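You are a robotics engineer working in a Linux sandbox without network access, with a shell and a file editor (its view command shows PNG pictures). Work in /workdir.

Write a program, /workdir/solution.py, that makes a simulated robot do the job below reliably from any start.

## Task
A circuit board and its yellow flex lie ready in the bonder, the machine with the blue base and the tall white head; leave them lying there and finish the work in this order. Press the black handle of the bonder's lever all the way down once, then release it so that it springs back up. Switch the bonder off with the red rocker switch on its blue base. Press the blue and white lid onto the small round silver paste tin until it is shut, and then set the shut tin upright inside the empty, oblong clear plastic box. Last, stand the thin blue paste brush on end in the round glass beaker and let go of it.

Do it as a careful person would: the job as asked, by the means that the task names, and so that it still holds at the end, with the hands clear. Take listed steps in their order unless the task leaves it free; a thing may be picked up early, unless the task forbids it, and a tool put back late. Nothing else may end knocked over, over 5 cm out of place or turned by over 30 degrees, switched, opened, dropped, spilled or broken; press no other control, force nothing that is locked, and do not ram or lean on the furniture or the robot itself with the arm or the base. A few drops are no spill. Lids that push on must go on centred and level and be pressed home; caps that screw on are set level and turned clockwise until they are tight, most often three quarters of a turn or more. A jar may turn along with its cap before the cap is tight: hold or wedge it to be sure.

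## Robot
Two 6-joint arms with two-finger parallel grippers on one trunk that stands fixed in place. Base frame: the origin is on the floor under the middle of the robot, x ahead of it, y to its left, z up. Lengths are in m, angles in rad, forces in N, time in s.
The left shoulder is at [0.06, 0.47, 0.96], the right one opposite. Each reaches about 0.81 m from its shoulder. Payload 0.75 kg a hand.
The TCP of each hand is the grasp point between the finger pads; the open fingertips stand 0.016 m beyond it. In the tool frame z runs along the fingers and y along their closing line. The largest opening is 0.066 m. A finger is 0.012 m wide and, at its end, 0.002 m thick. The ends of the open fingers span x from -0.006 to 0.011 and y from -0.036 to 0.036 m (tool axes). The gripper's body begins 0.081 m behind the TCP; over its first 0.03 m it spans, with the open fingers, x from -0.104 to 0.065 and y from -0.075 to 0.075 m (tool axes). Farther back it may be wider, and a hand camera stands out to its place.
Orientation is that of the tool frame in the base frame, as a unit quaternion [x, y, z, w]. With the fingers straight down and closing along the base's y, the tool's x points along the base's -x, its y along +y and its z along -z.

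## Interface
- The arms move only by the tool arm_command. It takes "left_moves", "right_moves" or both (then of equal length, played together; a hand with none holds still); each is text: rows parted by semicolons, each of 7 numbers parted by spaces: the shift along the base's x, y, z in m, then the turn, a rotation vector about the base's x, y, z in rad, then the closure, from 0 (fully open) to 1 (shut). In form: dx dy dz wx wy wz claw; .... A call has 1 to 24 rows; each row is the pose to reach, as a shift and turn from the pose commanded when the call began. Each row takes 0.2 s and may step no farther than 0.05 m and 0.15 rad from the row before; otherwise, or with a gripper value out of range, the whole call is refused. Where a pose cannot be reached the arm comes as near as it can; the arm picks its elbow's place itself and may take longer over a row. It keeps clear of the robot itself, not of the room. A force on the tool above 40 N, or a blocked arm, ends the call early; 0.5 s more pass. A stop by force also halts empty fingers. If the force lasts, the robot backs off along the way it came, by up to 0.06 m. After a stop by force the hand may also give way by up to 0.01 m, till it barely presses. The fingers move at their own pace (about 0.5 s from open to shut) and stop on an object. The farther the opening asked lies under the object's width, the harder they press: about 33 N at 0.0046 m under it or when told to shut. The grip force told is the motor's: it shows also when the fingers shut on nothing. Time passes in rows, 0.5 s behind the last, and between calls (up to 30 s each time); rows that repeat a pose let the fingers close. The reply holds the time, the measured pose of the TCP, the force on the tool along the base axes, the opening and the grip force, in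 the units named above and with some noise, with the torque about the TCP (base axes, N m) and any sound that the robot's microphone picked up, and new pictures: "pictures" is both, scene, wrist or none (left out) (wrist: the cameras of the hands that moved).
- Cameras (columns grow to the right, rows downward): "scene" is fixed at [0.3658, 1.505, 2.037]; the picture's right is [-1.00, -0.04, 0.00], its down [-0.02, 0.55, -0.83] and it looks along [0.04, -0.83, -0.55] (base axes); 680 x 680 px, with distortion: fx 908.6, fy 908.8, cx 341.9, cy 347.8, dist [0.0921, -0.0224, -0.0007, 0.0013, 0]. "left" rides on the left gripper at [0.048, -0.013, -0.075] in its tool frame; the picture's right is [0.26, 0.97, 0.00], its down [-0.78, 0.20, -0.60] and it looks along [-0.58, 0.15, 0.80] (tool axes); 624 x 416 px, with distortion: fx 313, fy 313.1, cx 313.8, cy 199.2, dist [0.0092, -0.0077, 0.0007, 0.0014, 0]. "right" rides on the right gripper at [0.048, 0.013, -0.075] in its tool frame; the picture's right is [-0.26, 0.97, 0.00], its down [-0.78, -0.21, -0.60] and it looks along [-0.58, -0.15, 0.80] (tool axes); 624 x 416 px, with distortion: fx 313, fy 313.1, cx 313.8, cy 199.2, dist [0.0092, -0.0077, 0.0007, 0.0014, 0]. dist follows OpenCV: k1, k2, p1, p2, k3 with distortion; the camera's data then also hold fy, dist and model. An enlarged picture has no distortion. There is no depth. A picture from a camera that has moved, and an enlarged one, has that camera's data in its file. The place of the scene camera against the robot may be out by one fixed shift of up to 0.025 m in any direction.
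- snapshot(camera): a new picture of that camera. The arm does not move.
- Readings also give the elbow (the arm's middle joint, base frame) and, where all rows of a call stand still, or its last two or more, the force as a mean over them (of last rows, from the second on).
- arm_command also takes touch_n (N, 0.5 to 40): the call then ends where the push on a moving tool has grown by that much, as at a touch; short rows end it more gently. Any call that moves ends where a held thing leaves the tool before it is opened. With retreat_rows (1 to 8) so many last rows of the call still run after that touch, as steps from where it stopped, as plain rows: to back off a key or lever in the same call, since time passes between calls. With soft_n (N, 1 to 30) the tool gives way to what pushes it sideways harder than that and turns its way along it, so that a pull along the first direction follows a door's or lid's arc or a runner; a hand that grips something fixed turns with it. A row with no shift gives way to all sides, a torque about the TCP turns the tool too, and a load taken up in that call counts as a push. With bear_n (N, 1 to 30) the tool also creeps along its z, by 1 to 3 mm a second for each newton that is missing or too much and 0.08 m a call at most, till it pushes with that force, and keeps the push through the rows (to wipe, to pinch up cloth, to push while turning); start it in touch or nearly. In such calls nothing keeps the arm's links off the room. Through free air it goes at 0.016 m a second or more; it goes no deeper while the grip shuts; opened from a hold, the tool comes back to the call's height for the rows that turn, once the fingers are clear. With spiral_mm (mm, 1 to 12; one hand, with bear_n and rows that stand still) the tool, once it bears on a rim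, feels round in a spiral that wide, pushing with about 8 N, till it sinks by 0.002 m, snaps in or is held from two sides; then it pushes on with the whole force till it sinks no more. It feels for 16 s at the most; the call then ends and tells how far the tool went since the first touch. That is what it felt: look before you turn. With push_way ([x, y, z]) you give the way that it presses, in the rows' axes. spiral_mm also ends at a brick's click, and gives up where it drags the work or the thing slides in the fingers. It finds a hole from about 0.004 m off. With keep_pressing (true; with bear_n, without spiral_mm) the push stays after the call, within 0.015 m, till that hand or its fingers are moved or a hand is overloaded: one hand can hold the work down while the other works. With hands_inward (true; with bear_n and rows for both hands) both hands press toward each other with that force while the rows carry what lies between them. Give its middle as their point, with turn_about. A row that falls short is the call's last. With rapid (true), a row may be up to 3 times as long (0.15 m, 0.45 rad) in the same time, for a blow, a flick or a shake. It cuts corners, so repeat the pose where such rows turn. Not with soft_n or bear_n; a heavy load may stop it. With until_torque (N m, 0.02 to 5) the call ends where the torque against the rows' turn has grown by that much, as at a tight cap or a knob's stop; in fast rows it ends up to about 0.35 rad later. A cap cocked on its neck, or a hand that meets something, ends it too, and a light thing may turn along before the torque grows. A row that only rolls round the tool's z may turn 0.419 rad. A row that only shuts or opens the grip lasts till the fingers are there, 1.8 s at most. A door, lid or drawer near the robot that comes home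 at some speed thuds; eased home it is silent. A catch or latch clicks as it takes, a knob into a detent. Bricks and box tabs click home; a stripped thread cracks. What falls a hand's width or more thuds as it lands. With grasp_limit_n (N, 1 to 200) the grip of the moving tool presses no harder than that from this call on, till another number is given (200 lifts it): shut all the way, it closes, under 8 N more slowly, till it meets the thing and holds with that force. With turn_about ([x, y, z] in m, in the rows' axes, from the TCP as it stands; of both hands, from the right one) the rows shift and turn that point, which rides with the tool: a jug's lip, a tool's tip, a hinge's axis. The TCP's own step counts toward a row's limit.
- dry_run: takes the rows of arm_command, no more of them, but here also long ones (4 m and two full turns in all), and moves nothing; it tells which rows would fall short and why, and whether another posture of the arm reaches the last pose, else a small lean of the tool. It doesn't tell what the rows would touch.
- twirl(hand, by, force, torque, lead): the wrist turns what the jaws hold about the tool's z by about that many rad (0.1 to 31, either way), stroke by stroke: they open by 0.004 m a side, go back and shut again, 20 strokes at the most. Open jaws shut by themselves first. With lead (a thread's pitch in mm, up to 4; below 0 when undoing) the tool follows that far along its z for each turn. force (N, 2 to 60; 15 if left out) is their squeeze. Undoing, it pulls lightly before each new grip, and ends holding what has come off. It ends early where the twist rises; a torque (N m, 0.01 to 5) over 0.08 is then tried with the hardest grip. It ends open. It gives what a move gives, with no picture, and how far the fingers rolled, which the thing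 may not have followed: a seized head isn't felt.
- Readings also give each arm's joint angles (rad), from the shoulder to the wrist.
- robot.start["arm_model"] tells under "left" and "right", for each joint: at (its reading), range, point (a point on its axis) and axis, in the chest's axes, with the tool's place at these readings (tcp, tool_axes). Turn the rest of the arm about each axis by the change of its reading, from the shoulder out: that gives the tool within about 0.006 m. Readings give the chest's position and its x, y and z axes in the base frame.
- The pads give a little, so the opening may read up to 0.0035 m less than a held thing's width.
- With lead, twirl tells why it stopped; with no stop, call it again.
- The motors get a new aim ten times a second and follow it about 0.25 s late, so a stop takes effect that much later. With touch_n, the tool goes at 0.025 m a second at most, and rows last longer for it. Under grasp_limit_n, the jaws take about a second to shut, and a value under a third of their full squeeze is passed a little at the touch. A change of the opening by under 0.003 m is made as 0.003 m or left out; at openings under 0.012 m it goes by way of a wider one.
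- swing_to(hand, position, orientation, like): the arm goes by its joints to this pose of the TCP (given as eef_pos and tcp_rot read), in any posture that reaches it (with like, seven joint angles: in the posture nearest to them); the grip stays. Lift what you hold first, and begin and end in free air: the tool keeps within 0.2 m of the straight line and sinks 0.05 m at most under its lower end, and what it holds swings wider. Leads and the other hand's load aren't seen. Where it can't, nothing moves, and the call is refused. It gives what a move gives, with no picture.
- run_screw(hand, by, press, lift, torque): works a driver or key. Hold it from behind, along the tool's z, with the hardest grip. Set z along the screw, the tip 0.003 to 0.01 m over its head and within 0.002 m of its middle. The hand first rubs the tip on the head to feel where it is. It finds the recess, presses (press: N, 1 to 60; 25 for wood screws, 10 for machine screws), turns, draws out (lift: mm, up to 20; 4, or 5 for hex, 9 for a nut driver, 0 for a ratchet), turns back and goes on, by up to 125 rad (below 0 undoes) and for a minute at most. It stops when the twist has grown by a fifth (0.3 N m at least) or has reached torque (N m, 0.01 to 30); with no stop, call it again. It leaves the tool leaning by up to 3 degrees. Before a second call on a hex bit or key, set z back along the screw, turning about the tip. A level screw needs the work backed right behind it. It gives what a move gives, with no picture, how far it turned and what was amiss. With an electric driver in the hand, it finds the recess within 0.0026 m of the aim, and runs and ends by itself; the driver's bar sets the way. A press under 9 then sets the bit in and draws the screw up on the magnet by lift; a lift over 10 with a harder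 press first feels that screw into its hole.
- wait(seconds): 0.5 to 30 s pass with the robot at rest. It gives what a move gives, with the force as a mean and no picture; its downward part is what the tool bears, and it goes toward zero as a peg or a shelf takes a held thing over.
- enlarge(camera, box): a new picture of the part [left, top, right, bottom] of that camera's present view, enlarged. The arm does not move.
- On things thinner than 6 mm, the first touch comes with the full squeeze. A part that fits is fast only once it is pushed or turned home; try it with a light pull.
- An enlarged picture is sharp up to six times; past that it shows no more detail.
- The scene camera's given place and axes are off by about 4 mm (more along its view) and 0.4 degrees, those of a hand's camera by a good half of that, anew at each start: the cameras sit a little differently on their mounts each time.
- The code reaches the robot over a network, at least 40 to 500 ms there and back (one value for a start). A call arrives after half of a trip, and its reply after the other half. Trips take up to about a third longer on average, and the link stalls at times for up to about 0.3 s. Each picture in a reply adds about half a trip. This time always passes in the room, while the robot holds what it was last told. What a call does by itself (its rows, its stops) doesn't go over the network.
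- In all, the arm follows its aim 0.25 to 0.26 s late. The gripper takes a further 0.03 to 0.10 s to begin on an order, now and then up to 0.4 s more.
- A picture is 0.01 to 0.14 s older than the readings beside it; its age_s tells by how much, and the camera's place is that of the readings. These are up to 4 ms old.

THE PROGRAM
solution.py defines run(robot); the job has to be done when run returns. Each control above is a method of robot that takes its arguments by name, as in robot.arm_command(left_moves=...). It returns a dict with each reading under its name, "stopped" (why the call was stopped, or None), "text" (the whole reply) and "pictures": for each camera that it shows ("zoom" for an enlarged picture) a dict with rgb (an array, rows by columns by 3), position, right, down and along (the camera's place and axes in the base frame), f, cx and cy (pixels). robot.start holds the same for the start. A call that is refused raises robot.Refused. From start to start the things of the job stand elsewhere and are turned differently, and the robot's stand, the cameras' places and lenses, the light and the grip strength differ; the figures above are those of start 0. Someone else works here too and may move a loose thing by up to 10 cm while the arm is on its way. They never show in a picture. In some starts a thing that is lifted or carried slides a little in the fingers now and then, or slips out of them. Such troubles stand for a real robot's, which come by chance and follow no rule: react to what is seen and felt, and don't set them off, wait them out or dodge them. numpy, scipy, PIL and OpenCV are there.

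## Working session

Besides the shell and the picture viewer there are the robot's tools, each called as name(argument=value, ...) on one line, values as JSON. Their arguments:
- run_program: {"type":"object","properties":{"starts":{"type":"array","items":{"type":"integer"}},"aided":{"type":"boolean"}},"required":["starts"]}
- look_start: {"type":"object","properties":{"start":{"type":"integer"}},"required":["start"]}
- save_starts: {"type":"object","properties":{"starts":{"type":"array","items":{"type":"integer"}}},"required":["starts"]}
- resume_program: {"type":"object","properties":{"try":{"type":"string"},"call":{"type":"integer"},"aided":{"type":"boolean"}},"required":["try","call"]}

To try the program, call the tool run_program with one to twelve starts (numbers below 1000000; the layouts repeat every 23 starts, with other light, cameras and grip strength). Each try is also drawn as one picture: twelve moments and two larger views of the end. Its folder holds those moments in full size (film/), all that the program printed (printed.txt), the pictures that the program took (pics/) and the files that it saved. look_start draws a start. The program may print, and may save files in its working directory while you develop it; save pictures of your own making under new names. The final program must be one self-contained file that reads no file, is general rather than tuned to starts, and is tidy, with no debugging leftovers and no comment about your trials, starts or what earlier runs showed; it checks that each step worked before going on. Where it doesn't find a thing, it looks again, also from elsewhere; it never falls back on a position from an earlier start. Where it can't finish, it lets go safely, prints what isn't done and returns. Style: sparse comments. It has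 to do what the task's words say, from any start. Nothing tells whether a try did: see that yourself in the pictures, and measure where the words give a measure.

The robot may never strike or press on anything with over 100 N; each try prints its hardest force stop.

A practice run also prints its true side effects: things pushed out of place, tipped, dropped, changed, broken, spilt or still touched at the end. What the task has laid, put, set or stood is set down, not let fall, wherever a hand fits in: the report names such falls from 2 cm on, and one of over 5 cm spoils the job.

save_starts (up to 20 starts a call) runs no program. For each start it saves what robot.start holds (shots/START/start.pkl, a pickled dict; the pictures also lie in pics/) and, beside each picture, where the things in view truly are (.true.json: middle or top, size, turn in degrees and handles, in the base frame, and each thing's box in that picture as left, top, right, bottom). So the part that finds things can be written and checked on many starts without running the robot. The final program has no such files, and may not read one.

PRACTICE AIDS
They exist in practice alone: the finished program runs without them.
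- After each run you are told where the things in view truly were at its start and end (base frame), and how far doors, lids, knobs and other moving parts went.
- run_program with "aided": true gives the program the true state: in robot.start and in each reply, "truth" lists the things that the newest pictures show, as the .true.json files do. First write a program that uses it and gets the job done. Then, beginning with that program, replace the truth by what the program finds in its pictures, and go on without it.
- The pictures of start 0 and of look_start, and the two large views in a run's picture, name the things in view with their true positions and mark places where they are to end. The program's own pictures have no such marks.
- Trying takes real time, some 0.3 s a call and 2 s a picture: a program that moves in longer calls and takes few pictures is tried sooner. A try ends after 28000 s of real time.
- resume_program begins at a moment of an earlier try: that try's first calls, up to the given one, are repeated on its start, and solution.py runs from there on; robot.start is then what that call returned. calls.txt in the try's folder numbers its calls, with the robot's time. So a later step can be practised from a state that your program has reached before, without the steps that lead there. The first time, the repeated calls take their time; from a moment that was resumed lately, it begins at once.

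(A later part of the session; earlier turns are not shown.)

```bash
cd /workdir && cat parts/30_hand.py
```

```text
# ---------------------------------------------------------------- one arm and its camera

OPEN = 0.066
PAD = np.array([0.0045, 0.0, 0.0])
FINGER = np.array([[0.0203, 0.0237, -0.04], [0.0092, -0.0004, 0.0154],
                   [-0.0007, -0.0007, 0.0147], [-0.0194, 0.0042, -0.04]])
KNUCKLE = np.array([[x, y, z] for x in (0.031, -0.025) for y in (0, 0.028) for z in (-0.036, -0.065)])
NO_LOAD = np.zeros((0, 4))
STIFFNESS = np.array([250.0, 145.0, 250.0, 80.0, 60.0, 15.0])


class Trouble(Exception):
    """A move or a step did not go as meant."""


def finger_parts(opening):
    return [(part + Y * opening / 2) * [1, side, 1] for part in (FINGER, KNUCKLE) for side in (-1, 1)]


class Hand:
    """An arm with its gripper and camera. Poses are true ones, as far as the calibration knows."""

    def __init__(self, robot, side):
        start = robot.start
        self.robot, self.side = robot, side
        self.told = Linkage(start["arm_model"][side], start["chest position"])
        self.arm = Linkage(start["arm_model"][side], start["chest position"])
        self.offsets = np.zeros(6)
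        self.learnt_lag = np.zeros((2, 6))
        self.claw, self.heard, self.hitch = 0.0, "", None
        self.held, self.hold, self.other = None, None, None
        self.read(start)
        self.home = self.angles
        self.aim = self.told.pose(self.angles + 0.3 * self.lag(self.angles, np.zeros(6)))[:2]
        axes = Rotation.from_quat(start[side + "_tcp_rot"]).as_matrix()
        picture = start["pictures"][side]
        self.told_lens = axes.T @ (picture["position"] - np.array(start[side + "_eef_pos"]))
        self.lens, self.lens_axes = self.told_lens, axes.T @ camera_axes(picture)

    @property
    def q(self):
        return self.angles + self.offsets

    @property
    def p(self):
        return self.arm.pose(self.q)[0]

    @property
    def axes(self):
        return self.arm.pose(self.q)[1]

    @property
    def held_pose(self):
        """Foot and axes of the held thing; hold is the tool's pose in that thing's frame."""
        frame = self.axes @ self.hold[1].T
        return self.p - frame @ self.hold[0], frame

    @property
    def load(self):
        if not self.held:
            return NO_LOAD
        body = body_of(self.held)
        return np.c_[(body[:, :3] - self.hold[0]) @ self.hold[1], body[:, 3]]

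    def read(self, reply):
        angles = np.delete(reply[self.side + "_joint angles"], 2) * self.told.signs
        miss = reply[self.side + "_eef_pos"] - self.told.pose(angles)[0]
        jacobian = self.told.jacobian(angles)
        self.angles = angles + jacobian.T @ np.linalg.solve(jacobian @ jacobian.T + 1e-3 * np.eye(3), miss)
        self.opening = reply[self.side + "_opening"]
        self.heard += reply.get("heard") or ""
        self.force = np.array(reply.get(self.side + "_mean force", reply[self.side + "_contact_force"]))

    def lag(self, angles, way):
        """How far the command must lie off a joint that rests (0) or moves either way (-1, 1)."""
        _, _, elbow, wrist = self.told.pose(angles)
        reach, forearm = norm((wrist - self.told.shoulder)[:2]), norm((wrist - elbow)[:2])
        sag = np.array([0, -0.034 * reach, -0.023 * forearm, 0, 0, 0])
        friction = np.array([0.002, 0.008 + 0.02 * reach, 0.009, 0.002, 0.003, 0.003])
        back, forth = self.learnt_lag
        return sag + way * friction + (back + forth) / 2 + way * (forth - back) / 2

    def send(self, path):
        """Command a list of joint readings, cut into rows. Tells whether it ran to its end."""
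        poses = [self.aim]
        for angles in path:
            (p0, axes0), (p1, axes1) = poses[-1], self.told.pose(angles)[:2]
            turn = rotvec(axes1 @ axes0.T)
            count = int(max(norm(p1 - p0) / 0.048, norm(turn) / 0.145)) + 1
            poses += [(p0 + (p1 - p0) * k / count, rot(turn * k / count) @ axes0) for k in range(1, count + 1)]
        for first in range(1, len(poses), 24):
            if not self.send_poses(poses[first:first + 24]):
                return False
        return True

    def send_poses(self, poses):
        rows = [np.r_[p - self.aim[0], rotvec(axes @ self.aim[1].T), self.claw] for p, axes in poses]
        text = ";".join(" ".join(f"{value:.6f}" for value in row) for row in rows)
        reply = self.robot.arm_command(**{self.side + "_moves": text})
        self.read(reply)
        self.aim = poses[-1]
        self.hitch = reply["stopped"] or ("a row fell short" if "out of reach" in reply["text"] else None)
        if self.hitch:
            self.learnt_lag = np.zeros((2, 6))
            torque = self.told.jacobian(self.angles, -HAND_LENGTH * Z).T @ self.force
            self.aim = self.told.pose(self.angles + self.lag(self.angles, np.zeros(6)) - torque / STIFFNESS)[:2]
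        elif "leant on" in reply["text"]:
            self.hitch = "it leant on something"
        return not self.hitch

    def follow(self, path, free=True):
        """Move through joint angles, leading each joint by its friction, and come to rest."""
        last, way, commands = self.angles, np.zeros(6), []
        for angles in np.array(path) - self.offsets:
            moved = np.abs(angles - last) > 0.001
            way, last = np.where(moved, np.sign(angles - last), way), np.where(moved, angles, last)
            commands.append(angles + self.lag(angles, way))
        if not self.send(commands + commands[-1:] * 2 + [angles + self.lag(angles, 0 * way)]):
            raise Trouble(f"{self.side} arm: {self.hitch}")
        if free:
            short = 0.6 * np.clip(angles - self.angles, -0.02, 0.02)
            shares = 0.3 + 0.7 * np.array([way < 0, way > 0])
            self.learnt_lag = np.clip(self.learnt_lag + shares * short, -0.06, 0.06)
            if norm(self.told.pose(angles)[0] - self.told.pose(self.angles)[0]) > 0.04:
                raise Trouble(f"the {self.side} arm is held back")

    def relax(self):
        """Take the strain off whatever the hand bears on."""
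        self.follow([self.q], free=False)

    def solve(self, p, axes, near=True):
        q = self.arm.solve(p, axes, self.q if near else None)
        if q is None:
            raise Trouble(f"a pose is out of the {self.side} arm's reach")
        return q

    def line(self, p, axes, step=0.012, free=True):
        p0, axes0 = self.p, self.axes
        turn = rotvec(axes @ axes0.T)
        count = int(max(norm(p - p0) / step, norm(turn) / 0.1)) + 1
        self.follow([self.solve(p0 + (p - p0) * t, rot(turn * t) @ axes0)
                     for t in np.arange(1, count + 1) / count], free)

    def settle(self, p, axes, within=0.001):
        learnt = self.learnt_lag
        for _ in range(7):
            if norm((self.p - p) * [1, 1, 0.5]) < within and norm(rotvec(self.axes @ axes.T)) < 0.015:
                return
            self.line(p, axes)
        if norm(self.p - p) > 0.003:
            self.learnt_lag = learnt
            self.relax()

    def touch_down(self, p, axes):
        """Sink over p in short steps until something bears the hand."""
        for _ in range(9):
            height = self.p[2]
            self.line(np.r_[p[:2], height - 0.006], axes, 0.004, free=False)
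            if height - self.p[2] < 0.0015:
                break
        self.relax()

    def grip(self, opening):
        self.claw = float(np.clip(1 - opening / OPEN, 0, 1))
        if not self.send_poses([self.aim] * 3) and not self.send_poses([self.aim] * 3):
            raise Trouble(f"{self.side} fingers: {self.hitch}")

    def push(self, strains, point):
        """For each (posture, force) in turn, command the strain with which that point of the tool bears down."""
        return self.send([q - self.offsets + self.lag(q - self.offsets, np.zeros(6))
                          - self.arm.jacobian(q, point)[2] * force / STIFFNESS for q, force in strains])

    def picture_angles(self, picture):
        axes = camera_axes(picture) @ self.lens_axes.T
        angles = self.told.solve(picture["position"] - axes @ self.told_lens, axes, self.angles)
        return self.angles if angles is None else angles

    def sight(self, picture=None, opening=None, at_load=False):
        """The camera's view in the tool frame, with the fingers and the load masked."""
        view = View(picture or self.robot.start["pictures"][self.side], self.lens, self.lens_axes)
        margin = 0.0012 * view.scale(PAD)
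        for part in finger_parts(self.opening if opening is None else opening):
            view.hide(part, margin)
        if self.held and not at_load:
            load = self.load
            view.hide(np.vstack([load[:, :3] + load[:, 3:] * way @ self.hold[1]
                                 for way in itertools.product((-0.8, 0.8), (-0.8, 0.8), (-1, 1))]), margin)
        return view

    def view(self, picture, opening=None, at_load=False):
        p, axes = self.arm.pose(self.picture_angles(picture) + self.offsets)[:2]
        view = self.sight(picture, opening, at_load)
        view.position, view.axes = p + axes @ self.lens, axes @ self.lens_axes
        return view

    def snapshot(self):
        return self.robot.snapshot(camera=self.side)["pictures"][self.side]

    def look(self, points=None, at_load=False):
        """A new view, enlarged about the points if any are given."""
        if points is None:
            picture = self.snapshot()
        else:
            box = self.sight().frame((points - self.p) @ self.axes)
            picture = self.robot.enlarge(camera=self.side, box=box)["pictures"]["zoom"]
        self.angles = self.picture_angles(picture)
        view = self.view(picture, at_load=at_load)
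        for part in finger_parts(self.other.opening):
            corners = self.other.p + part @ self.other.axes.T
            if ((corners - view.position) @ view.axes[:, 2]).min() > 0.1:
                view.hide(corners, 0.005 * view.scale(corners[0]))
        return view

    def calibrate_lens(self, pictures):
        """Place the camera against the open fingers by their outline."""
        points, tangents = [], []
        for side in (-1, 1):
            corners = (FINGER + Y * OPEN / 2) * [1, side, 1]
            for a, b, span in zip(corners, corners[1:], ((0.35, 0.95, 20), (0.2, 0.8, 10), (0.05, 0.8, 20))):
                points += [a + t * (b - a) for t in np.linspace(*span)]
                tangents += [side * unit(b - a)] * span[2]
        points, tangents, shifts = np.array(points), np.array(tangents), []
        for picture in pictures:
            view = View(picture, self.told_lens, self.lens_axes)
            x, confirmed, _ = fit_outline(
                view, -np.sqrt(blur(view.rgb[..., 1], 0.7) + 25), lambda y: (points @ rot(y[3:]).T + y[:3], tangents),
                np.zeros(6), np.repeat([0.002, 0.003], 3), (22, 9, 4), 0.4)
            if confirmed > 0.75:
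                shifts.append(x[:3] + np.cross(x[3:], FINGERTIP * Z))
        if shifts:
            self.lens = self.told_lens - np.median(shifts, axis=0)

    def calibrate_joints(self, pictures):
        """Find the joints' reading offsets from how the room moves between the pictures."""
        angles = np.array([self.picture_angles(picture) for picture in pictures])
        first, second, first_rays, second_rays = matched_rays([self.view(p, OPEN) for p in pictures])
        spread = np.r_[0.001, 0.008, 0.012, 0.05, 0.05, 0.05, np.full(angles.size, 0.0006)]

        def residuals(x, slack):
            poses = [self.told.pose(a) for a in angles + x[:6] + x[6:].reshape(-1, 6)]
            places = np.array([p + axes @ self.lens for p, axes, _, _ in poses])
            turns = np.array([axes @ self.lens_axes for _, axes, _, _ in poses])
            a = np.einsum("nij,nj->ni", turns[first], first_rays)
            b = np.einsum("nij,nj->ni", turns[second], second_rays)
            base = places[second] - places[first]
            na, nb = np.cross(base, a), np.cross(base, b)
            miss = np.sum(na * b, axis=1) / np.hypot(norm(na), norm(nb)) / slack
            return np.r_[np.sign(miss) * np.sqrt(np.log1p(miss ** 2)), x / spread]

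        x = np.zeros(len(spread))
        for slack in (0.02, 0.005, 0.0015):
            fit = least_squares(residuals, x, args=(slack,), x_scale=spread, max_nfev=12)
            x = fit.x
        agreeing = np.sum(np.abs(fit.fun[:len(first)]) < 1)
        self.offsets = x[:6]
        drift = self.told.pose(self.home + self.offsets)[0] - self.told.pose(self.home)[0]
        self.arm.shoulder = self.told.shoulder - drift
        return agreeing


def matched_rays(views):
    """Pairs of rays (camera axes) on which two of the views see the same feature."""
    sift, matcher, features = cv2.SIFT_create(600, contrastThreshold=0.015), cv2.BFMatcher(), []
    for view in views:
        mask = cv2.erode(view.free.astype(np.uint8), np.ones((11, 11), np.uint8))
        keys, marks = sift.detectAndCompute(view.rgb.mean(axis=2).astype(np.uint8), mask)
        sharp = [i for i, key in enumerate(keys) if key.size < 12]
        pixels = np.array([keys[i].pt for i in sharp]).reshape(-1, 2) - 0.25
        features.append((view.rays(pixels) @ view.axes, marks[sharp] if len(sharp) > 8 else None))
    pairs = []
    for i, j in itertools.combinations(range(len(views)), 2):
        (rays_i, marks_i), (rays_j, marks_j) = features[i], features[j]
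        if marks_i is None or marks_j is None or norm(views[i].position - views[j].position) < 0.02:
            continue
        base = unit(views[j].position - views[i].position)
        for best, other in matcher.knnMatch(marks_i, marks_j, k=2):
            a, b = rays_i[best.queryIdx], rays_j[best.trainIdx]
            if best.distance < 0.7 * other.distance and abs(
                    np.linalg.det([base, views[i].axes @ a, views[j].axes @ b])) < 0.1:
                pairs.append((i, j, a, b))
    if len(pairs) < 30:
        raise Trouble("a hand camera sees too little to be calibrated")
    return map(np.array, zip(*pairs))
```

```bash
cd /workdir && cat parts/40_find.py
```

```text
# ---------------------------------------------------------------- finding things

CELL, BORDER = 0.002, 50
FIELD = np.array([[-0.29, -1.02], [-0.02, 0.1]])


def feature(view, name):
    """An image in which the thing's face, rim or handle is bright."""
    if name in LABELLED:
        return view.chroma(1, 2, 0.7)
    if name == "brush":
        red, _, blue = cv2.split(blur(view.rgb, 0.7))
        lost_in_glare = np.clip((blue - 247) / 5, 0, 1) * np.clip(np.minimum(red - 110, 250 - red) / 100, 0, 0.4)
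        return view.chroma(2, 1, 0.7) + lost_in_glare
    if name == "tin":
        return view.chroma(0, 1)
    return np.log(blur(view.rgb[..., 0], 0.7) + 8) if name == "box" else -np.log(blur(view.rgb[..., 1], 0.6) + 8)


def votes(plan, seen, outlines, gap, contrast, ridge):
    """For each of the outlines and each cell of a plan, how much of it shows there as a ridge or a step."""
    def shifted(image, offset):
        return cv2.warpAffine(image, np.c_[np.eye(2), -offset[1::-1] / CELL], image.shape[::-1])

    responses = []
    for outward in circle(gap, 24)[:12 if ridge else 24]:
        inner, outer = shifted(plan, -outward), shifted(plan, outward)
        rise = plan - np.maximum(inner, outer) if ridge else inner - outer
        response = np.clip(rise / contrast - 0.2, 0, 1) * shifted(seen, outward) * shifted(seen, -outward)
        responses.append((cv2.dilate(response, np.ones((3, 3))) * 3 + response) / 4 if ridge else response)
    rows, columns = np.array(plan.shape) - 2 * BORDER
    totals = np.zeros((len(outlines), rows, columns), np.float32)
    for total, outline in zip(totals, outlines):
        ways = tangents_of(outline)
        bins = np.round(np.arctan2(-ways[:, 0], ways[:, 1]) * 12 / np.pi).astype(int) % len(responses)
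        for (i, j), k in zip(np.round(outline[:, :2] / CELL).astype(int) + BORDER, bins):
            total += responses[k][i:i + rows, j:j + columns]
    return totals / len(outlines[0])


def candidates(view, name, room):
    """The likeliest (place, yaw) of a loose thing on the free strip of the bench."""
    xs, ys = (low + (np.arange(2 * (round((high - low) / CELL) + 2 * BORDER)) / 2 - BORDER - 0.25) * CELL
              for low, high in FIELD.T)
    level = [HEIGHT[name] - SWITCH_HEIGHT]
    pixels = view.pixels(room.on_bonder(np.stack(np.meshgrid(xs, ys, level, indexing="ij"), axis=-1)[:, :, 0]))
    yaws = np.arange(48) * np.pi / 48 if name in ("box", "brush") else np.zeros(1)

    def from_above(image):
        return cv2.resize(sample(image, pixels), None, fx=0.5, fy=0.5, interpolation=cv2.INTER_AREA)

    def tally(kind):
        outline = OUTLINE[kind][::2] * (0.72 if kind == "brush" else 1)
        gap, contrast, ridge = {"lid": (0.0025, 0.3, False), "tin": (0.004, 0.2, False), "box": (0.0055, 0.06, True),
                                "beaker": (0.0035, 0.12, True), "brush": (0.011, 0.25, True)}[kind]
        return votes(from_above(feature(view, kind)), from_above(view.free),
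                     [outline @ rot(Z * yaw).T for yaw in yaws], gap, contrast, ridge)

    scores = tally("lid" if name in LABELLED else name)
    best = scores.max(axis=0)
    if name == "tin":
        best -= np.maximum(cv2.dilate(tally("lid")[0], np.ones((7, 7))) - 0.25, 0) * 2
    found = []
    for _ in range(3):
        i, j = np.unravel_index(blur(best, 0.8).argmax(), best.shape)
        if best[i, j] < 0.3:
            break
        place = room.on_bonder(np.r_[FIELD[0] + CELL * np.array([i, j]), -SWITCH_HEIGHT])
        yaw = room.yaw + yaws[scores[:, i, j].argmax()]
        found.append((place + (name == "brush") * heading(yaw) * (BRUSH_END - BRUSH_FERRULE) / 2, yaw))
        cv2.circle(best, (int(j), int(i)), 20 if name in ("box", "brush") else 10, -1, -1)
    return found


def ridge_response(width, trough=0.0):
    """A bright line of that width; a dark one counts with the weight trough."""
    def response(profiles, step):
        smooth = ndimage.gaussian_filter1d(profiles, max(0.3 * width, 0.7) / step, axis=1)
        k = int(np.clip(1.2 * width / step, 2, 28))
        padded = np.pad(smooth, ((0, 0), (k, k)), mode="edge")
        rises = smooth - np.array([padded[:, :-2 * k], padded[:, 2 * k:]])
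        return np.maximum(rises.min(axis=0), -trough * rises.max(axis=0))
    return response


def white_to_blue(profiles, step):
    return np.minimum(falling_edge(profiles[..., 0], step), 4 * falling_edge(profiles[..., 1], step))


def wall_response(widths):
    """The outer of two edges that lie that many pixels apart, with grey inside and green outside."""
    def response(profiles, step):
        def inward(values, pixels):
            places = np.arange(values.shape[1]) - np.reshape(pixels, (-1, 1)) / step
            return ndimage.map_coordinates(values, np.broadcast_arrays(np.arange(len(values))[:, None], places),
                                           order=1, mode="nearest")

        edges = np.minimum(norm(falling_edge(profiles, step)), 0.6) + 0.01
        grey = ndimage.gaussian_filter1d(profiles[..., 0] - profiles[..., 1], 1 / step, axis=1)
        fall = inward(grey, 1.4 * widths + 2) - inward(grey, -0.4 * widths - 2)
        return np.sqrt(edges * inward(edges, widths)) * np.clip(fall / 0.2, 0, 1)
    return response


def fit_rim(view, name, place, frame, lean=1e-4, slack=0.006):
    """Fit a thing's rim or label near a guess. Gives its foot, its axes and the share in view, or None."""
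    points, tangents = OUTLINE[name], tangents_of(OUTLINE[name])
    centre = place + HEIGHT[name] * frame[:, 2]

    def outline(x, size=1.0):
        turn = (rot(x[3:]) @ frame).T
        return centre + x[:3] + size * points @ turn, tangents @ turn

    scale = view.scale(centre)
    image, width = feature(view, name), 0.0
    if name in LABELLED:
        red = blur(view.rgb[..., 0], 0.7)
        white = max(np.percentile(sample(red, view.pixels(outline(np.zeros(6), 0.7)[0])), 70), 20)
        image, least, response = np.dstack([red / white, image]), 0.06, white_to_blue
    elif name == "tin" and TIN_WALL * scale < 4:
        least, response = 0.05, falling_edge
    elif name == "tin":
        outer, inner = (view.pixels(outline(np.zeros(6), size)[0]) for size in (1, 1 - TIN_WALL / TIN_RADIUS))
        widths = np.abs(np.sum((outer - inner) * tangents_of(outer)[:, ::-1] * [1, -1], axis=1))
        image, least, response = np.log(blur(view.rgb, 0.7) + 6), 0.025, wall_response(widths)
        width = 1.3 * TIN_WALL * scale + 1
    elif name == "box":
        width = 0.004 * scale
        least, response = 0.02, ridge_response(width)
    else:
        width = 0.0018 * scale
        least, response = 0.06, ridge_response(width, 0.6 * (width > 3))
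    reaches = [max(reach * scale, floor) + 1.2 * width for reach, floor in ((slack, 5), (0.0027, 4), (0.0007, 3))]
    spread = np.array([0.01, 0.01, 0.01, lean, lean, 0.1 if name == "box" else 1e-4])
    x, confirmed, visible = fit_outline(view, image, outline, np.zeros(6), spread, reaches, least, response)
    if confirmed < max(0.15, visible * (0.6 if name == "beaker" else 0.7), min(0.3, 0.85 * visible)):
        return None
    if name == "tin":
        inside, outside = (sample(view.chroma(2, 1), view.pixels(outline(x, size)[0])) for size in (0.9, 1.1))
        if np.median(outside - inside) > 0.25:
            return None
    frame = rot(x[3:]) @ frame
    return centre + x[:3] - HEIGHT[name] * frame[:, 2], frame, visible


def fit_brush(view, middle, axis, normal, turn=0.12):
    """Fit the brush in a plane near a guess. Gives its middle, its axis, the share in view and a score, or None."""
    along, across = np.arange(-75, 76) * 0.002, np.arange(-45, 46) * 0.001
    handle, _, bristles = parts = [(along > low) & (along < high) for low, high in itertools.pairwise(
        (-BRUSH_END, BRUSH_FERRULE, BRUSH_BRISTLES, BRUSH_END - 0.007))]
    colours = np.dstack([feature(view, "brush") / 0.2, view.chroma(0, 1, 0.7) / 0.2, view.chroma(0, 2, 0.7) / 0.5])
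    fits = []
    for angle in np.arange(-turn, turn, 0.015):
        way = rot(normal * angle) @ axis
        points = middle + along[:, None, None] * way + across[:, None] * np.cross(normal, way)
        pixels = view.pixels(points)
        strip, seen = sample(colours, pixels), sample(view.free, pixels)
        ridge = np.clip(strip - np.maximum(np.roll(strip, 12, 1), np.roll(strip, -12, 1)), 0, 1) * seen[..., None]
        evidence = ridge + ndimage.gaussian_filter1d(ridge, 3, axis=1) - 0.6 * seen[..., None]
        score = sum(ndimage.correlate1d(evidence[..., k], part * 1.0, axis=0, mode="constant")
                    for k, part in enumerate(parts)) - (along[:, None] / 0.012) ** 2
        i, j = np.unravel_index(score.argmax(), score.shape)
        fits.append((score[i, j], points[i, j], way, np.roll(ridge[:, j], 75 - i, 0) > 0.4, np.roll(seen[:, j], 75 - i)))
    score, middle, axis, shown, seen = max(fits, key=lambda fit: fit[0])
    if shown[handle, 0].mean() < max(0.2, 0.65 * seen[handle].mean()):
        return None
    return middle, axis, min(seen[handle].mean(), 0.5 + shown[bristles, 2].mean()), score


def measure(view, name, place, yaw, in_view=0.3):
    """The place and yaw of a thing that rests near the guess, or None."""
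    if view.shows(outline_of(name, place, yaw)).mean() < 0.8 * in_view:
        return None
    if name == "brush":
        middle, axis = place + BRUSH_RADIUS * Z, heading(yaw)
        fit = fit_brush(view, middle, axis, Z)
        other = fit and fit_brush(view, middle - (BRUSH_END - BRUSH_FERRULE) * axis, -axis, Z)
        fit = other if other and other[2] > 0.7 and other[3] > fit[3] + 3 else fit
        return (fit[0] - BRUSH_RADIUS * Z, bearing(fit[1])) if fit and fit[2] > in_view else None
    fit = fit_rim(view, name, place, rot(Z * yaw))
    return (fit[0], bearing(fit[1][:, 0])) if fit and fit[2] > in_view and abs(fit[0][2] - place[2]) < 0.02 else None


def fit_handle(view, centre, yaw):
    """The middle of the lever's handle if it is near the guess, or None."""
    ring = circle(HANDLE_RADIUS, 24) @ rot(X * np.pi / 2)
    ends = np.vstack([ring + HANDLE_HALF * Y, ring - HANDLE_HALF * Y]) @ rot(Z * yaw).T
    hull = cv2.convexHull(view.pixels(centre + ends).astype(np.float32), clockwise=True, returnPoints=False)
    points = evenly(ends[hull[:, 0]], 90)
    reaches = np.maximum(np.array([0.014, 0.005, 0.002]) * view.scale(centre), 3)
    x, confirmed, _ = fit_outline(view, -np.log(blur(view.rgb.mean(axis=2), 1) + 12),
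                                  lambda y: (y + points, tangents_of(points)), centre, np.full(3, 0.006), reaches, 0.08)
    return x if confirmed > 0.6 else None


def switch_spots(view):
    """Pixels of whole red patches that are set in blue, the clearest first."""
    red, blue = view.chroma(0, 1), view.chroma(2, 0) - 2 * np.maximum(0.22 - view.chroma(2, 1), 0)
    mask = ((red > 0.5) & (view.chroma(1, 2) < 0.35) & (view.rgb[..., 0] > 30)).astype(np.uint8)
    _, _, stats, centres = cv2.connectedComponentsWithStats(cv2.morphologyEx(mask, cv2.MORPH_CLOSE, np.ones((5, 5))))
    spots = []
    for area, centre in zip(stats[1:, 4], centres[1:]):
        around = centre + circle(1.25 * np.sqrt(area) + 2, 24)[:, :2]
        share = np.mean(sample(blue, around) > 0.5)
        if area >= 20 and share > 0.5 and sample(view.free, around).min() > 0.5:
            spots.append((share, centre))
    return [centre for _, centre in sorted(spots, key=lambda spot: -spot[0])]


def switch_marks(view, switch):
    """The places of the O and the I on the rocker, as if they lay level with its middle, or None."""
    steps = np.arange(-110, 111) * 0.0002
    grid = switch + steps[:, None, None] * X + steps[:, None] * Y
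    redness = sample(view.chroma(0, 1), view.pixels(grid))
    red = (redness > max(0.3, 0.5 * np.percentile(redness, 96))).astype(np.uint8)
    count, labels, stats, _ = cv2.connectedComponentsWithStats(red)
    if count < 2:
        return None
    rocker = np.zeros_like(red)
    cv2.fillConvexPoly(rocker, cv2.convexHull(cv2.findNonZero(np.uint8(labels == 1 + stats[1:, 4].argmax()))), 1)
    labels, count = ndimage.label(ndimage.binary_fill_holes(cv2.erode(rocker, np.ones((5, 5))) > red))
    marks = sorted((labels == k for k in range(1, count + 1)), key=lambda mark: -mark.sum())[:2]
    places = [grid[mark].mean(axis=0) for mark in marks]
    return places if count > 1 and 0.007 < norm(places[0] - places[1]) < 0.022 else None


def bonder_yaw(views, switch):
    """The turn of the line where the blue base stands on the green bench."""
    yaws = np.radians(np.arange(-60, 60, 0.25))
    grid = np.stack(np.meshgrid(BASE_FRONT + np.arange(-15, 21) * 0.002, np.linspace(-0.41, 0.03, 45),
                                [-SWITCH_HEIGHT], indexing="ij"), axis=-1)[:, :, 0]
    points, scores = switch + np.array([grid @ rot(Z * yaw).T for yaw in yaws]), 0
    for view in views:
        pixels = view.pixels(points)
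        green = np.clip(np.minimum(0.25 - view.chroma(2, 1), view.chroma(1, 0) - 0.15) / 0.1, 0, 1)
        bench, seen = sample(green, pixels), sample(view.free, pixels)
        scores = scores + ((bench[:, :-3] - bench[:, 3:]) * seen[:, :-3] * seen[:, 3:]).sum(axis=2)
    return yaws[blur(scores, 1).max(axis=1).argmax()]


def locate_switch(views, within):
    """The point where most of the views agree on seeing the switch, or None."""
    sights = [(view.position, view.rays(spot)) for view in views for spot in switch_spots(view)[:2]]
    origins, rays = np.reshape(sights, (-1, 2, 3)).transpose(1, 0, 2)
    across = np.eye(3) - rays[:, :, None] * rays[:, None]

    def meet(chosen):
        return np.linalg.solve(across[chosen].sum(axis=0), np.einsum("nij,nj->i", across[chosen], origins[chosen]))

    groups = [norm(np.einsum("nij,nj->ni", across, meet([i, j]) - origins)) < within
              for i, j in itertools.combinations(range(len(rays)), 2)
              if norm(np.cross(rays[i], rays[j])) > 0.2 and norm(origins[i] - origins[j]) > 0.03]
    best = max(groups, key=np.sum, default=np.zeros(0))
    return meet(best) if best.sum() > 1 else None
```

```bash
cd /workdir && cat parts/50_room.py
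```

```text
# ---------------------------------------------------------------- free space

ESCAPES = ((0.05, 0.0), (0.05, 0.03), (0.11, 0.0), (0.11, 0.04), (0.03, 0.09), (0.1, 0.12), (0.17, 0.1))


class Room:
    """What is known of the bench, and moves that keep clear of it."""

    def __init__(self, hands):
        self.hands = hands
        self.switch, self.yaw = None, 0.0
        self.things = {}
        self.standing = False
        self.loose = ["lid", "tin", "box", "brush", "beaker"]

    @property
    def height(self):
        return self.switch[2] - SWITCH_HEIGHT

    def on_bonder(self, point):
        return self.switch + np.asarray(point) @ rot(Z * self.yaw).T

    def chart(self, views):
        """Put each loose thing where most of the views confirm it."""
        for name in self.loose:
            sightings = [measure(view, name, *guess, 0.7) for view in views for guess in candidates(view, name, self)[:2]]
            sightings = [sighting for sighting in sightings if sighting]
            support = [sum(found is not None and norm(found[0] - place) < 0.015
                           for found in (measure(view, name, place, yaw) for view in views)) for place, yaw in sightings]
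            if max(support, default=0) > 1:
                self.things[name] = sightings[np.argmax(support)]

    def survey(self, view, sought=None):
        """Note where the view shows the loose things now, and tell which it shows."""
        seen = []
        for name in self.loose:
            known = self.things.get(name)
            if not (known or name == sought) or name == "brush" and self.standing:
                continue
            found = known and measure(view, name, *known, 0.5)
            for place, yaw in () if found else candidates(view, name, self):
                if not known or norm(place - known[0]) < 0.15:
                    found = found or measure(view, name, place, yaw, 0.7)
            if found:
                self.things[name] = found
                seen.append(name)
        return seen

    def obstacles(self, hand, without=()):
        def fixed(low, high):
            return block(self.on_bonder(np.add(low, high) / 2), self.yaw, np.subtract(high, low) / 2)

        knob = HANDLE + Y * (PIVOT - HANDLE)
        shapes = {
            "base": [fixed((BASE_FRONT, -0.43, -0.06), (0.25, 0.05, 0.0))],
            "handle": [rod(self.on_bonder(HANDLE - 0.04 * Y), self.on_bonder(knob), HANDLE_RADIUS + 0.002)],
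            "machines": [rod(self.on_bonder(knob), self.on_bonder(PIVOT), 0.008),
                         fixed((0.035, -0.43, -0.06), (0.25, 0.05, 0.015)),
                         fixed((0.038, -0.25, 0.18), (0.25, -0.13, 0.305)),
                         fixed((0.065, -0.27, 0.0), (0.25, -0.14, 0.26)),
                         fixed((0.0, -0.9, -0.06), (0.25, -0.43, -0.005)),
                         fixed((-0.025, -1.3, -0.06), (0.25, -0.9, 0.03)),
                         fixed((0.12, -0.9, -0.06), (0.25, -0.43, 0.16)),
                         fixed((0.01, 0.1, -0.06), (0.25, 0.32, 0.36)),
                         fixed((0.1, -1.4, 0.42), (0.4, 0.4, 0.7))],
            "stand": [block(hand.told.shoulder * [0, 0, 1] - 0.25 * Z, 0, np.array([0.2, 0.65, 0.125]))]}
        for name, (place, yaw) in self.things.items():
            if name == "brush" and self.standing:
                shapes[name] = [rod(place + 0.04 * Z, place + 0.2 * Z + side, 0.015) for side in circle(0.085, 10)]
            elif name == "brush":
                shapes[name] = [rod(*outline_of(name, place, yaw)[[0, -1]], BRUSH_RADIUS)]
            elif name == "box":
                shapes[name] = [tub(place, yaw, BOX_HALF, BOX_CORNER, 0.004, BOX_HEIGHT)]
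            elif name == "beaker":
                shapes[name] = [tub(place, yaw, BEAKER_RADIUS, BEAKER_RADIUS, 0.005, BEAKER_HEIGHT)]
            else:
                shapes[name] = [post(place, LID_RADIUS, HEIGHT[name])]
        for other in self.hands:
            shapes["stand"].append(post(other.arm.shoulder, 0.06, 0.03))
            if other is not hand:
                p, axes, elbow, wrist = other.arm.pose(other.q)
                shapes["other arm"] = [rod(other.arm.shoulder, elbow, 0.06), rod(elbow, wrist, 0.06), rod(wrist, p, 0.07),
                                       rod(wrist, p + axes @ [-0.1, 0, -0.11], 0.05)]
        return [shape for name, group in shapes.items() if name not in without for shape in group]

    def clearance(self, hand, q, shapes, opening=OPEN, working=False):
        """Least gap between the arm and the shapes. At work the fingertips and the load may be on the bench."""
        p, axes, elbow, wrist = hand.arm.pose(q)
        balls = np.vstack([hand_balls(opening, hand.told_lens[1]), NO_LOAD if working else hand.load])
        points = np.vstack([np.linspace(elbow, wrist, 8), p + balls[:, :3] @ axes.T])
        radii = np.r_[np.full(8, 0.045), balls[:, 3]]
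        over_bench = points[:, 2] - radii - self.height
        fingers = np.r_[np.zeros(8, bool), balls[:, 2] > -0.03]
        bracket = np.r_[np.zeros(8, bool), balls[:, 0] < -0.06] & ~fingers
        gaps = [(over_bench[~fingers] if working else over_bench).min(),
                2 * (rod(elbow, wrist, 0.022)(points[bracket]) - radii[bracket]).min(),
                (rod(hand.arm.shoulder, elbow, 0.04)(points[8:]) - radii[8:]).min()]
        return min(gaps + [(shape(points) - radii).min() for shape in shapes])

    def posture(self, hand, p, axes, reserve=0.5):
        """Joint angles for a pose that stay off the limits, the full stretch and the straight wrist."""
        q = hand.arm.solve(p, axes)
        if q is None:
            return None
        angles = q - hand.offsets
        play = min((angles - hand.arm.low).min(), (hand.arm.high - angles).min())
        return q if min(q[4] / 0.3, (q[2] - ELBOW_OFFSET) / 0.44, play / 0.12) > reserve else None

    def route(self, hand, goal, without=()):
        shapes, start = self.obstacles(hand, without), hand.q
        opening = round(hand.opening, 2)

        def gap(q):
            return self.clearance(hand, q, shapes, opening)

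        ends = [(hand.arm.pose(q)[0], gap(q) - 0.003) for q in (start, goal)]

        def clear(a, b):
            for q in np.linspace(a, b, int(np.abs((b - a) * [3, 3, 2, 1, 1, 1]).max() / 0.1) + 2):
                p = hand.arm.pose(q)[0]
                if gap(q) < min(margin, *(least + 4 * margin * norm(p - end) for end, least in ends)):
                    return False
            return True

        def escapes(q):
            p, axes = hand.arm.pose(q)[:2]
            found = [self.posture(hand, p + up * Z - back * heading(q[0]), axes) for up, back in ESCAPES]
            found += [np.r_[q[0], -0.3, 1.75, wrist] for wrist in (q[3:], (0, 1.5, q[5]), (0, 1.5, 0))]
            return [q] + [via for via in found if via is not None and clear(q, via)]

        for margin in (0.03, 0.015, 0.005):
            if clear(start, goal):
                return [start, goal]
            ways = [[start, a, b, goal] for a, b in itertools.product(escapes(start), escapes(goal))]
            for way in sorted(ways, key=lambda w: norm(np.diff(w, axis=0)).sum()):
                if clear(way[1], way[2]):
                    return way
        raise Trouble(f"the {hand.side} arm finds no clear way")

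    def travel(self, hand, goal, without=()):
        way, path = self.route(hand, goal, without), []
        for a, b in zip(way, way[1:]):
            poses = [hand.arm.pose(q) for q in np.linspace(a, b, 9)]
            rows = max(max(norm(t[0] - s[0]) / 0.032, norm(rotvec(t[1] @ s[1].T)) / 0.125)
                       for s, t in zip(poses, poses[1:]))
            path += list(np.linspace(a, b, int(max(8 * rows, np.abs(b - a).max() / 0.15)) + 2)[1:]) + [b]
        hand.follow(path)

    def rate(self, hand, poses, shapes, opening=OPEN):
        """How well the arm can work at all of the poses; below 0 it can't. A plan keeps more in reserve."""
        worst = np.inf
        for p, axes in poses:
            q = self.posture(hand, p, axes, 0.55 if hand.held else 1)
            gap = -1 if q is None else self.clearance(hand, q, shapes, opening, working=True)
            if gap < (-0.003 if hand.held else 0.003):
                return -1
            bend = q[2] - ELBOW_OFFSET
            worst = min(worst, min(gap / 0.025, 1) + min(bend, 0.8) + 2 * min(bend - 0.6, 0) + 0.4 * min(q[4], 0.7)
                        + 0.05 * (6 - abs(q[3]) - abs(q[5])))
        return worst

    def viewpoint(self, hand, points, distance, leans=(0.0, 0.25, 0.5), toward=None, above=0.0, facing=(0.7 * Z,)):
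        """A posture near the present one from which the hand's camera sees the points from about that far.

        The line of sight should have at least as long a part along each facing vector as that is long.
        """
        sight, shapes, middle = hand.sight(), self.obstacles(hand), points.mean(axis=0)
        spots = np.array(list(itertools.product((0.2, 0.35, 0.5, 0.65, 0.8), (0.1, 0.2, 0.3, 0.5, 0.7)))) * sight.size
        offsets = np.vstack([sight.position + sight.rays(spots) * distance * k for k in (1, 1.25, 1.6)])
        radial, options = bearing(middle - hand.arm.shoulder), []
        toward = hand.q if toward is None else toward
        for axes in [hand.arm.pose(toward)[1]] + [attitude(radial + turn, lean) for lean in leans
                                                  for turn in np.arange(-4, 5) * 0.4]:
            places = middle - offsets @ axes.T
            shares = sight.shows((points - places[:, None]) @ axes).mean(axis=1)
            for p, ray, share in zip(places, (offsets - sight.position) @ axes.T, shares):
                q = self.posture(hand, p, axes, 1) if share > max(0.4, shares.max() - 0.25) else None
                if q is not None and p[2] > self.height + above:
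                    askew = sum(max(norm(way) - abs(unit(way) @ unit(ray)), 0) for way in facing)
                    options.append((3 * (1 - share) + 0.5 * norm(ray) / distance + 5 * askew
                                    + 0.3 * norm((q - toward) * [2, 2, 1, 1, 1, 1]), q))
        for _, q in sorted(options, key=lambda option: option[0]):
            if self.clearance(hand, q, shapes, round(hand.opening, 2)) > min(0.035, distance / 8):
                return q
        raise Trouble(f"the {hand.side} camera finds no place to look from")
```

```bash
cd /workdir && cat parts/60_robot.py
```

```text
# ---------------------------------------------------------------- looking about, picking up, setting down

# Shift, yaw and lean of the left hand's calibration poses, from its start; the right's are mirrored.
TOUR = [(0.0, -0.1, -0.08, 0.0, 0.0), (0.02, 0.0, -0.12, 0.1, 0.2), (-0.05, -0.07, -0.02, -0.5, 0.1),
        (0.02, 0.06, -0.05, 0.0, -0.1), (0.02, -0.12, -0.1, 0.5, 0.0), (0.01, -0.2, -0.11, -0.2, 0.1),
        (0.02, -0.3, -0.12, -0.1, 0.0), (0.03, -0.38, -0.12, -0.4, 0.25)]
LEANS, YAWS = np.arange(6) * 0.15, np.arange(-15, 16) * 0.2
PINCH_AT = {"lid": [0.0005 * Z], "tin": [0.004 * Z], "shut tin": [0.005 * Z],
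            "brush": np.outer([0.022, 0.045, 0.068, -0.015, -0.055], X)}
WIDTH = {"lid": 2 * LID_RADIUS, "tin": 0.05, "shut tin": 2 * LID_RADIUS, "brush": 2 * BRUSH_RADIUS}
HOVER, OVER_ALL = 0.035, BEAKER_HEIGHT + 0.035
LIFT = {"lid": 0.03, "tin": 0.03, "shut tin": 0.07, "brush": OVER_ALL}
Plan = collections.namedtuple("Plan", "rating merit hand hold way")


def pinches(name):
    """Tool poses in a thing's frame that pinch it with the ends of the fingers, each with its merit."""
    for lean in LEANS:
        tip = PAD * (1 + min(lean / 0.45, 1)) + FINGERTIP * Z
        for point, yaw in itertools.product(PINCH_AT[name], (0.0, np.pi) if name == "brush" else (0.0,)):
            merit = 1.5 * np.cos(lean) - 12 * norm(point - PINCH_AT[name][0])
            yield merit, (point - attitude(yaw, lean) @ tip, attitude(yaw, lean))


def gape(name):
    return min(round(WIDTH[name] + 0.025, 2), OPEN)


def tool_pose(hold, place, frame):
    return place + frame @ hold[0], frame @ hold[1]


def descents(place, yaws=YAWS, height=HOVER):
    """Ways, as poses of a thing from first to last, on which it comes straight down to a place."""
    return [[(place + height * Z, rot(Z * yaw)), (place, rot(Z * yaw))] for yaw in yaws]


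def lying(name, place, yaw):
    return descents(place, [yaw] if name == "brush" else YAWS)


class Worker:
    """The robot's skills at this bench."""

    def __init__(self, robot):
        self.robot = robot
        self.left, self.right = self.hands = Hand(robot, "left"), Hand(robot, "right")
        self.left.other, self.right.other = self.right, self.left
        self.room = Room(self.hands)
        self.scene_shift = np.zeros(3)

    @property
    def holder(self):
        return next((hand for hand in self.hands if hand.held), None)

    def scene(self):
        picture = self.robot.snapshot(camera="scene")["pictures"]["scene"]
        return View(picture, picture["position"] + self.scene_shift, camera_axes(picture))

    def park(self, hand):
        if np.abs(hand.angles - hand.home).max() > 0.1:
            self.room.travel(hand, hand.home + hand.offsets)

    def go(self, hand, q):
        if q is None:
            raise Trouble(f"a pose is out of the {hand.side} arm's reach")
        self.park(hand.other)
        self.room.travel(hand, q)
        self.check_hold(hand)

    def calibrate(self, hand):
        """Calibrate an arm on a short tour, and give the views that it had."""
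        pictures, mirror = [self.robot.start["pictures"][hand.side]], 1 if hand is self.left else -1
        home = hand.told.pose(hand.home)[0]
        for x, y, z, yaw, lean in TOUR:
            hand.line(home + [x, y * mirror, z], attitude(yaw * mirror, lean), 0.03)
            pictures.append(hand.snapshot())
        hand.calibrate_lens(pictures)
        hand.calibrate_joints(pictures)
        return [hand.view(picture) for picture in pictures]

    def get_bearings(self):
        room, scene = self.room, self.scene()
        views = self.calibrate(self.right)
        self.right.line(*self.right.arm.pose(self.right.home + self.right.offsets)[:2], 0.03)
        views += self.calibrate(self.left)
        room.switch = locate_switch(views, 0.006)
        if room.switch is None:
            raise Trouble("the bonder's switch is not to be seen")
        room.yaw = bonder_yaw(views[len(TOUR) + 1:], room.switch)
        for spot in switch_spots(scene)[:1]:
            self.scene_shift = np.clip(room.switch - scene.on_plane(spot, room.switch), -0.05, 0.05)
        room.chart(views)

    def find_missing(self):
        for name in self.room.loose:
            if name not in (*self.room.things, self.left.held, self.right.held):
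                self.find(name)

    def guesses(self, name):
        room = self.room
        if name in room.things:
            yield room.things[name]
            room.things.pop(name, None)
        yield from candidates(self.scene(), name, room)
        for y in np.arange(0, FIELD[0, 1], -0.15):
            yield room.on_bonder([-0.14, y, -SWITCH_HEIGHT]), room.yaw

    def find(self, name):
        """Go and see where a loose thing is now; a new place has to be seen twice."""
        room = self.room
        for place, yaw in self.guesses(name):
            for distance in (0.24, 0.2):
                hand = min(self.hands, key=lambda h: norm(place - h.arm.shoulder) + 0.3 * norm(place - h.p))
                try:
                    self.go(hand, room.viewpoint(hand, outline_of(name, place, yaw), distance, above=OVER_ALL))
                    if name in room.survey(hand.look(), name):
                        guess, (place, yaw) = place, self.inspect(hand, name)
                        if norm(place - guess) < 0.02:
                            return place, yaw
                except Trouble:
                    continue
            room.things.pop(name, None)
        raise Trouble(f"the {name} is not to be found")

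    def inspect(self, hand, name, in_view=0.3):
        """Measure a thing closely where it is believed to be."""
        place, yaw = self.room.things[name]
        view = hand.look(outline_of(name, place, yaw))
        for nudge in np.vstack([0 * Z, np.eye(3), -np.eye(3)]) * 0.008:
            found = measure(view, name, place + nudge, yaw, in_view)
            if found:
                self.room.things[name] = found
                return found
            if name == "brush":
                break
        raise Trouble(f"the {name} is not where it was")

    def best_way(self, hand, name, hold, ways):
        """The rating of the best of the ways for a thing in that hold, and that way."""
        tin = self.room.things.get("tin")
        on_tin = tin is not None and norm((tin[0] - ways[0][-1][0])[:2]) < LID_RADIUS
        shapes = self.room.obstacles(hand, [name, "other arm"] + ["tin"] * int(on_tin))
        present = hand.axes

        def rating(way):
            poses = [tool_pose(hold, *pose) for pose in way]
            p, axes = poses[-1]
            value = self.room.rate(hand, poses[::-1] + [(p - 0.04 * axes[:, 2], axes)], shapes, gape(name))
            return value + 0.3 * (value > 0 and bool(hand.held) and norm(rotvec(axes @ present.T)) < 0.09)

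        return max(((rating(way), way) for way in ways), key=lambda rated: rated[0])

    def workable(self, name, ways, among=None):
        """The plans with which a hand can go one of the ways, the best first."""
        if among is None:
            among = [Plan(np.inf, merit, hand, hold, None) for hand in self.hands for merit, hold in pinches(name)]
        rated = [(plan, *self.best_way(plan.hand, name, plan.hold, ways)) for plan in among]
        return sorted((plan._replace(rating=min(plan.rating, rating), way=way) for plan, rating, way in rated if rating > 0),
                      key=lambda plan: -plan.rating - plan.merit)

    def fetch(self, name, goal):
        """Pick a thing up in a hold that suits the goal, if need be after laying it somewhere handier."""
        self.find_missing()
        if self.holder:
            return self.holder
        for _ in range(3):
            start = lying(name, *self.find(name))
            finishers = self.workable(name, goal())
            for plan in self.workable(name, start, finishers)[:1]:
                self.pick(plan.hand, name, plan.hold, plan.way)
                return plan.hand
            self.shift(name, lambda ways: self.workable(name, ways, finishers))
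        raise Trouble(f"the {name} cannot be held as its goal needs")

    def free_places(self, name, near):
        """Ways down to free places on the bench, the nearest first."""
        room, body = self.room, body_of(name)
        shapes = room.obstacles(self.left, (name, "other arm", "stand"))
        places = room.on_bonder(list(itertools.product((-0.18, -0.14, -0.1), np.arange(-0.85, 0, 0.04), [-SWITCH_HEIGHT])))
        for place in sorted(places, key=lambda spot: norm(spot - near)):
            for yaw in room.yaw + np.array([-2.1, -1.6, -1.1, 1.1, 1.6, 2.1] if name == "brush" else [0]):
                points = place + body[:, :3] @ rot(Z * yaw).T
                if min((shape(points) - body[:, 3]).min() for shape in shapes) > 0.02:
                    yield lying(name, place, yaw)

    def shift(self, name, suits):
        place, yaw = self.room.things[name]
        takers = self.workable(name, lying(name, place, yaw))
        for ways in self.free_places(name, place) if takers else ():
            for _, _, hand, hold, way in self.workable(name, ways, takers)[:1] if len(suits(ways)) > 1 else ():
                self.pick(hand, name, hold, self.best_way(hand, name, hold, lying(name, place, yaw))[1])
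                self.carry(hand, way)
                self.set_down(hand, way[-1])
                return
        raise Trouble(f"the {name} is out of reach")

    def pick(self, hand, name, hold, way):
        room, (place, frame) = self.room, way[-1]
        p, axes = tool_pose(hold, place, frame)
        hand.grip(gape(name))
        self.go(hand, room.posture(hand, p - 0.04 * axes[:, 2], axes))
        if name not in room.survey(hand.look()):
            self.inspect(hand, name, 0.2)
        shapes = room.obstacles(hand, (name, "tin"))
        if norm(room.things[name][0] - place) > 0.025 or room.clearance(hand, hand.solve(p, axes), shapes, gape(name), True) < -0.003:
            raise Trouble("something has been moved")
        for height, within in ((0.025, 0.003), (0.016, 0.002) if name == "brush" else (0.004, 0.0015)):
            place, yaw = self.inspect(hand, name, 0.2)
            frame = rot(Z * yaw) if name == "brush" else frame
            p, axes = tool_pose(hold, place, frame)
            hand.settle(p + height * Z, axes, within)
        if name == "brush":
            hand.touch_down(p, axes)
            room.things[name] = place + Z * (hand.p - p), yaw
        else:
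            p = tool_pose(hold, self.inspect(hand, name)[0], frame)[0]
            hand.line(p - 0.001 * Z, axes, free=False)
        place = self.inspect(hand, name, 0.2)[0]
        hand.grip(0.0)
        place = place + hand.axes[:, 1] * ((hand.p - place) @ hand.axes[:, 1])
        hand.held, hand.hold = name, ((hand.p - place) @ frame, frame.T @ hand.axes)
        del room.things[name]
        self.lift(hand, LIFT[name])

    def lift(self, hand, height):
        """Raise the load straight up by that much, or as far as there is room."""
        self.check_hold(hand)
        p, axes, shapes = hand.p, hand.axes, self.room.obstacles(hand)
        for rise in np.linspace(height, 0.03, 5):
            q = self.room.posture(hand, p + rise * Z, axes)
            if q is not None and self.room.clearance(hand, q, shapes, round(hand.opening, 2)) > 0.015:
                break
        hand.line(p + rise * Z, axes)
        self.check_hold(hand)

    def check_hold(self, hand):
        name = hand.held
        if name and not WIDTH[name] - 0.006 < hand.opening < WIDTH[name] + 0.004:
            self.forget_load(hand)
            raise Trouble(f"the {name} is not in the fingers")

    def forget_load(self, hand):
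        place, frame = hand.held_pose
        self.room.things[hand.held] = np.r_[place[:2], self.room.height], bearing(frame[:, 0])
        hand.held = None

    def remeasure(self, hand):
        """See how a round thing lies in the fingers now."""
        place, frame = hand.held_pose
        view = hand.look(place + (1.4 * OUTLINE[hand.held] + HEIGHT[hand.held] * Z) @ frame.T, at_load=True)
        for tilt, shift in itertools.product((0, 0.25, -0.25, 0.5, -0.5), (0 * Z, Z, -Z, X, -X)):
            fit = fit_rim(view, hand.held, place + 0.007 * hand.axes @ shift, rot(tilt * hand.axes[:, 1]) @ frame, 0.15)
            if fit and fit[2] > 0.5:
                hand.hold = (hand.p - fit[0]) @ fit[1], fit[1].T @ hand.axes
                return
        raise Trouble(f"the {hand.held} has shifted in the fingers")

    def way_to(self, hand, goal):
        rating, way = self.best_way(hand, hand.held, hand.hold, goal())
        if rating < 0:
            raise Trouble(f"the {hand.held} cannot be brought to its place in this hold")
        return way

    def look_past_load(self, hand, name, goal):
        """Look for a thing about its last place without setting the load down."""
        room, place = self.room, self.room.things[name][0]
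        over = hand.solve(*tool_pose(hand.hold, *self.way_to(hand, goal)[0]), False)
        for side in (0, 0.08, -0.08):
            self.go(hand, room.viewpoint(hand, place + side * Y + circle(0.1), 0.22, toward=over))
            if name in room.survey(hand.look()):
                return
        del room.things[name]
        raise Trouble(f"the {name} is not where it was")

    def bring(self, hand, name, goal):
        """Carry the load to just over its place on or in the named thing, and see that that is there."""
        room = self.room
        for _ in range(4):
            way = self.way_to(hand, goal)
            if name == "tin":
                over = hand.solve(*tool_pose(hand.hold, *way[0]), False)
                rim = room.things[name][0] + TIN_HEIGHT * Z + circle(1.25 * TIN_RADIUS)
                self.go(hand, room.viewpoint(hand, rim, 0.125, (), over, facing=(0.5 * Z,)))
            if name != "tin" or self.still_there(hand, name, 0.6):
                self.carry(hand, self.way_to(hand, goal))
                measured = room.things[name]
                if self.still_there(hand, name, 0.15):
                    if name == "tin" and norm(room.things[name][0] - measured[0]) < 0.005:
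                        room.things[name] = measured
                    return self.way_to(hand, goal)
            if name not in room.survey(hand.look()):
                self.look_past_load(hand, name, goal)
        raise Trouble(f"the {name} does not keep its place")

    def still_there(self, hand, name, in_view):
        place = self.room.things[name][0]
        try:
            return norm(self.inspect(hand, name, in_view)[0] - place) < 0.025
        except Trouble:
            return False

    def carry(self, hand, way):
        self.go(hand, hand.solve(*tool_pose(hand.hold, *way[0]), False))

    def set_down(self, hand, pose, back=0.04):
        p, axes = tool_pose(hand.hold, *pose)
        hand.settle(p + 0.014 * Z, axes, 0.002)
        self.check_hold(hand)
        hand.touch_down(p, axes)
        if hand.p[2] > p[2] + 0.025:
            raise Trouble(f"something is in the way of the {hand.held}")
        self.let_go(hand, back)

    def let_go(self, hand, back=0.04):
        name, p, axes = hand.held, hand.p, hand.axes
        self.forget_load(hand)
        hand.grip(gape(name))
        hand.line(p - back * axes[:, 2], axes)
```

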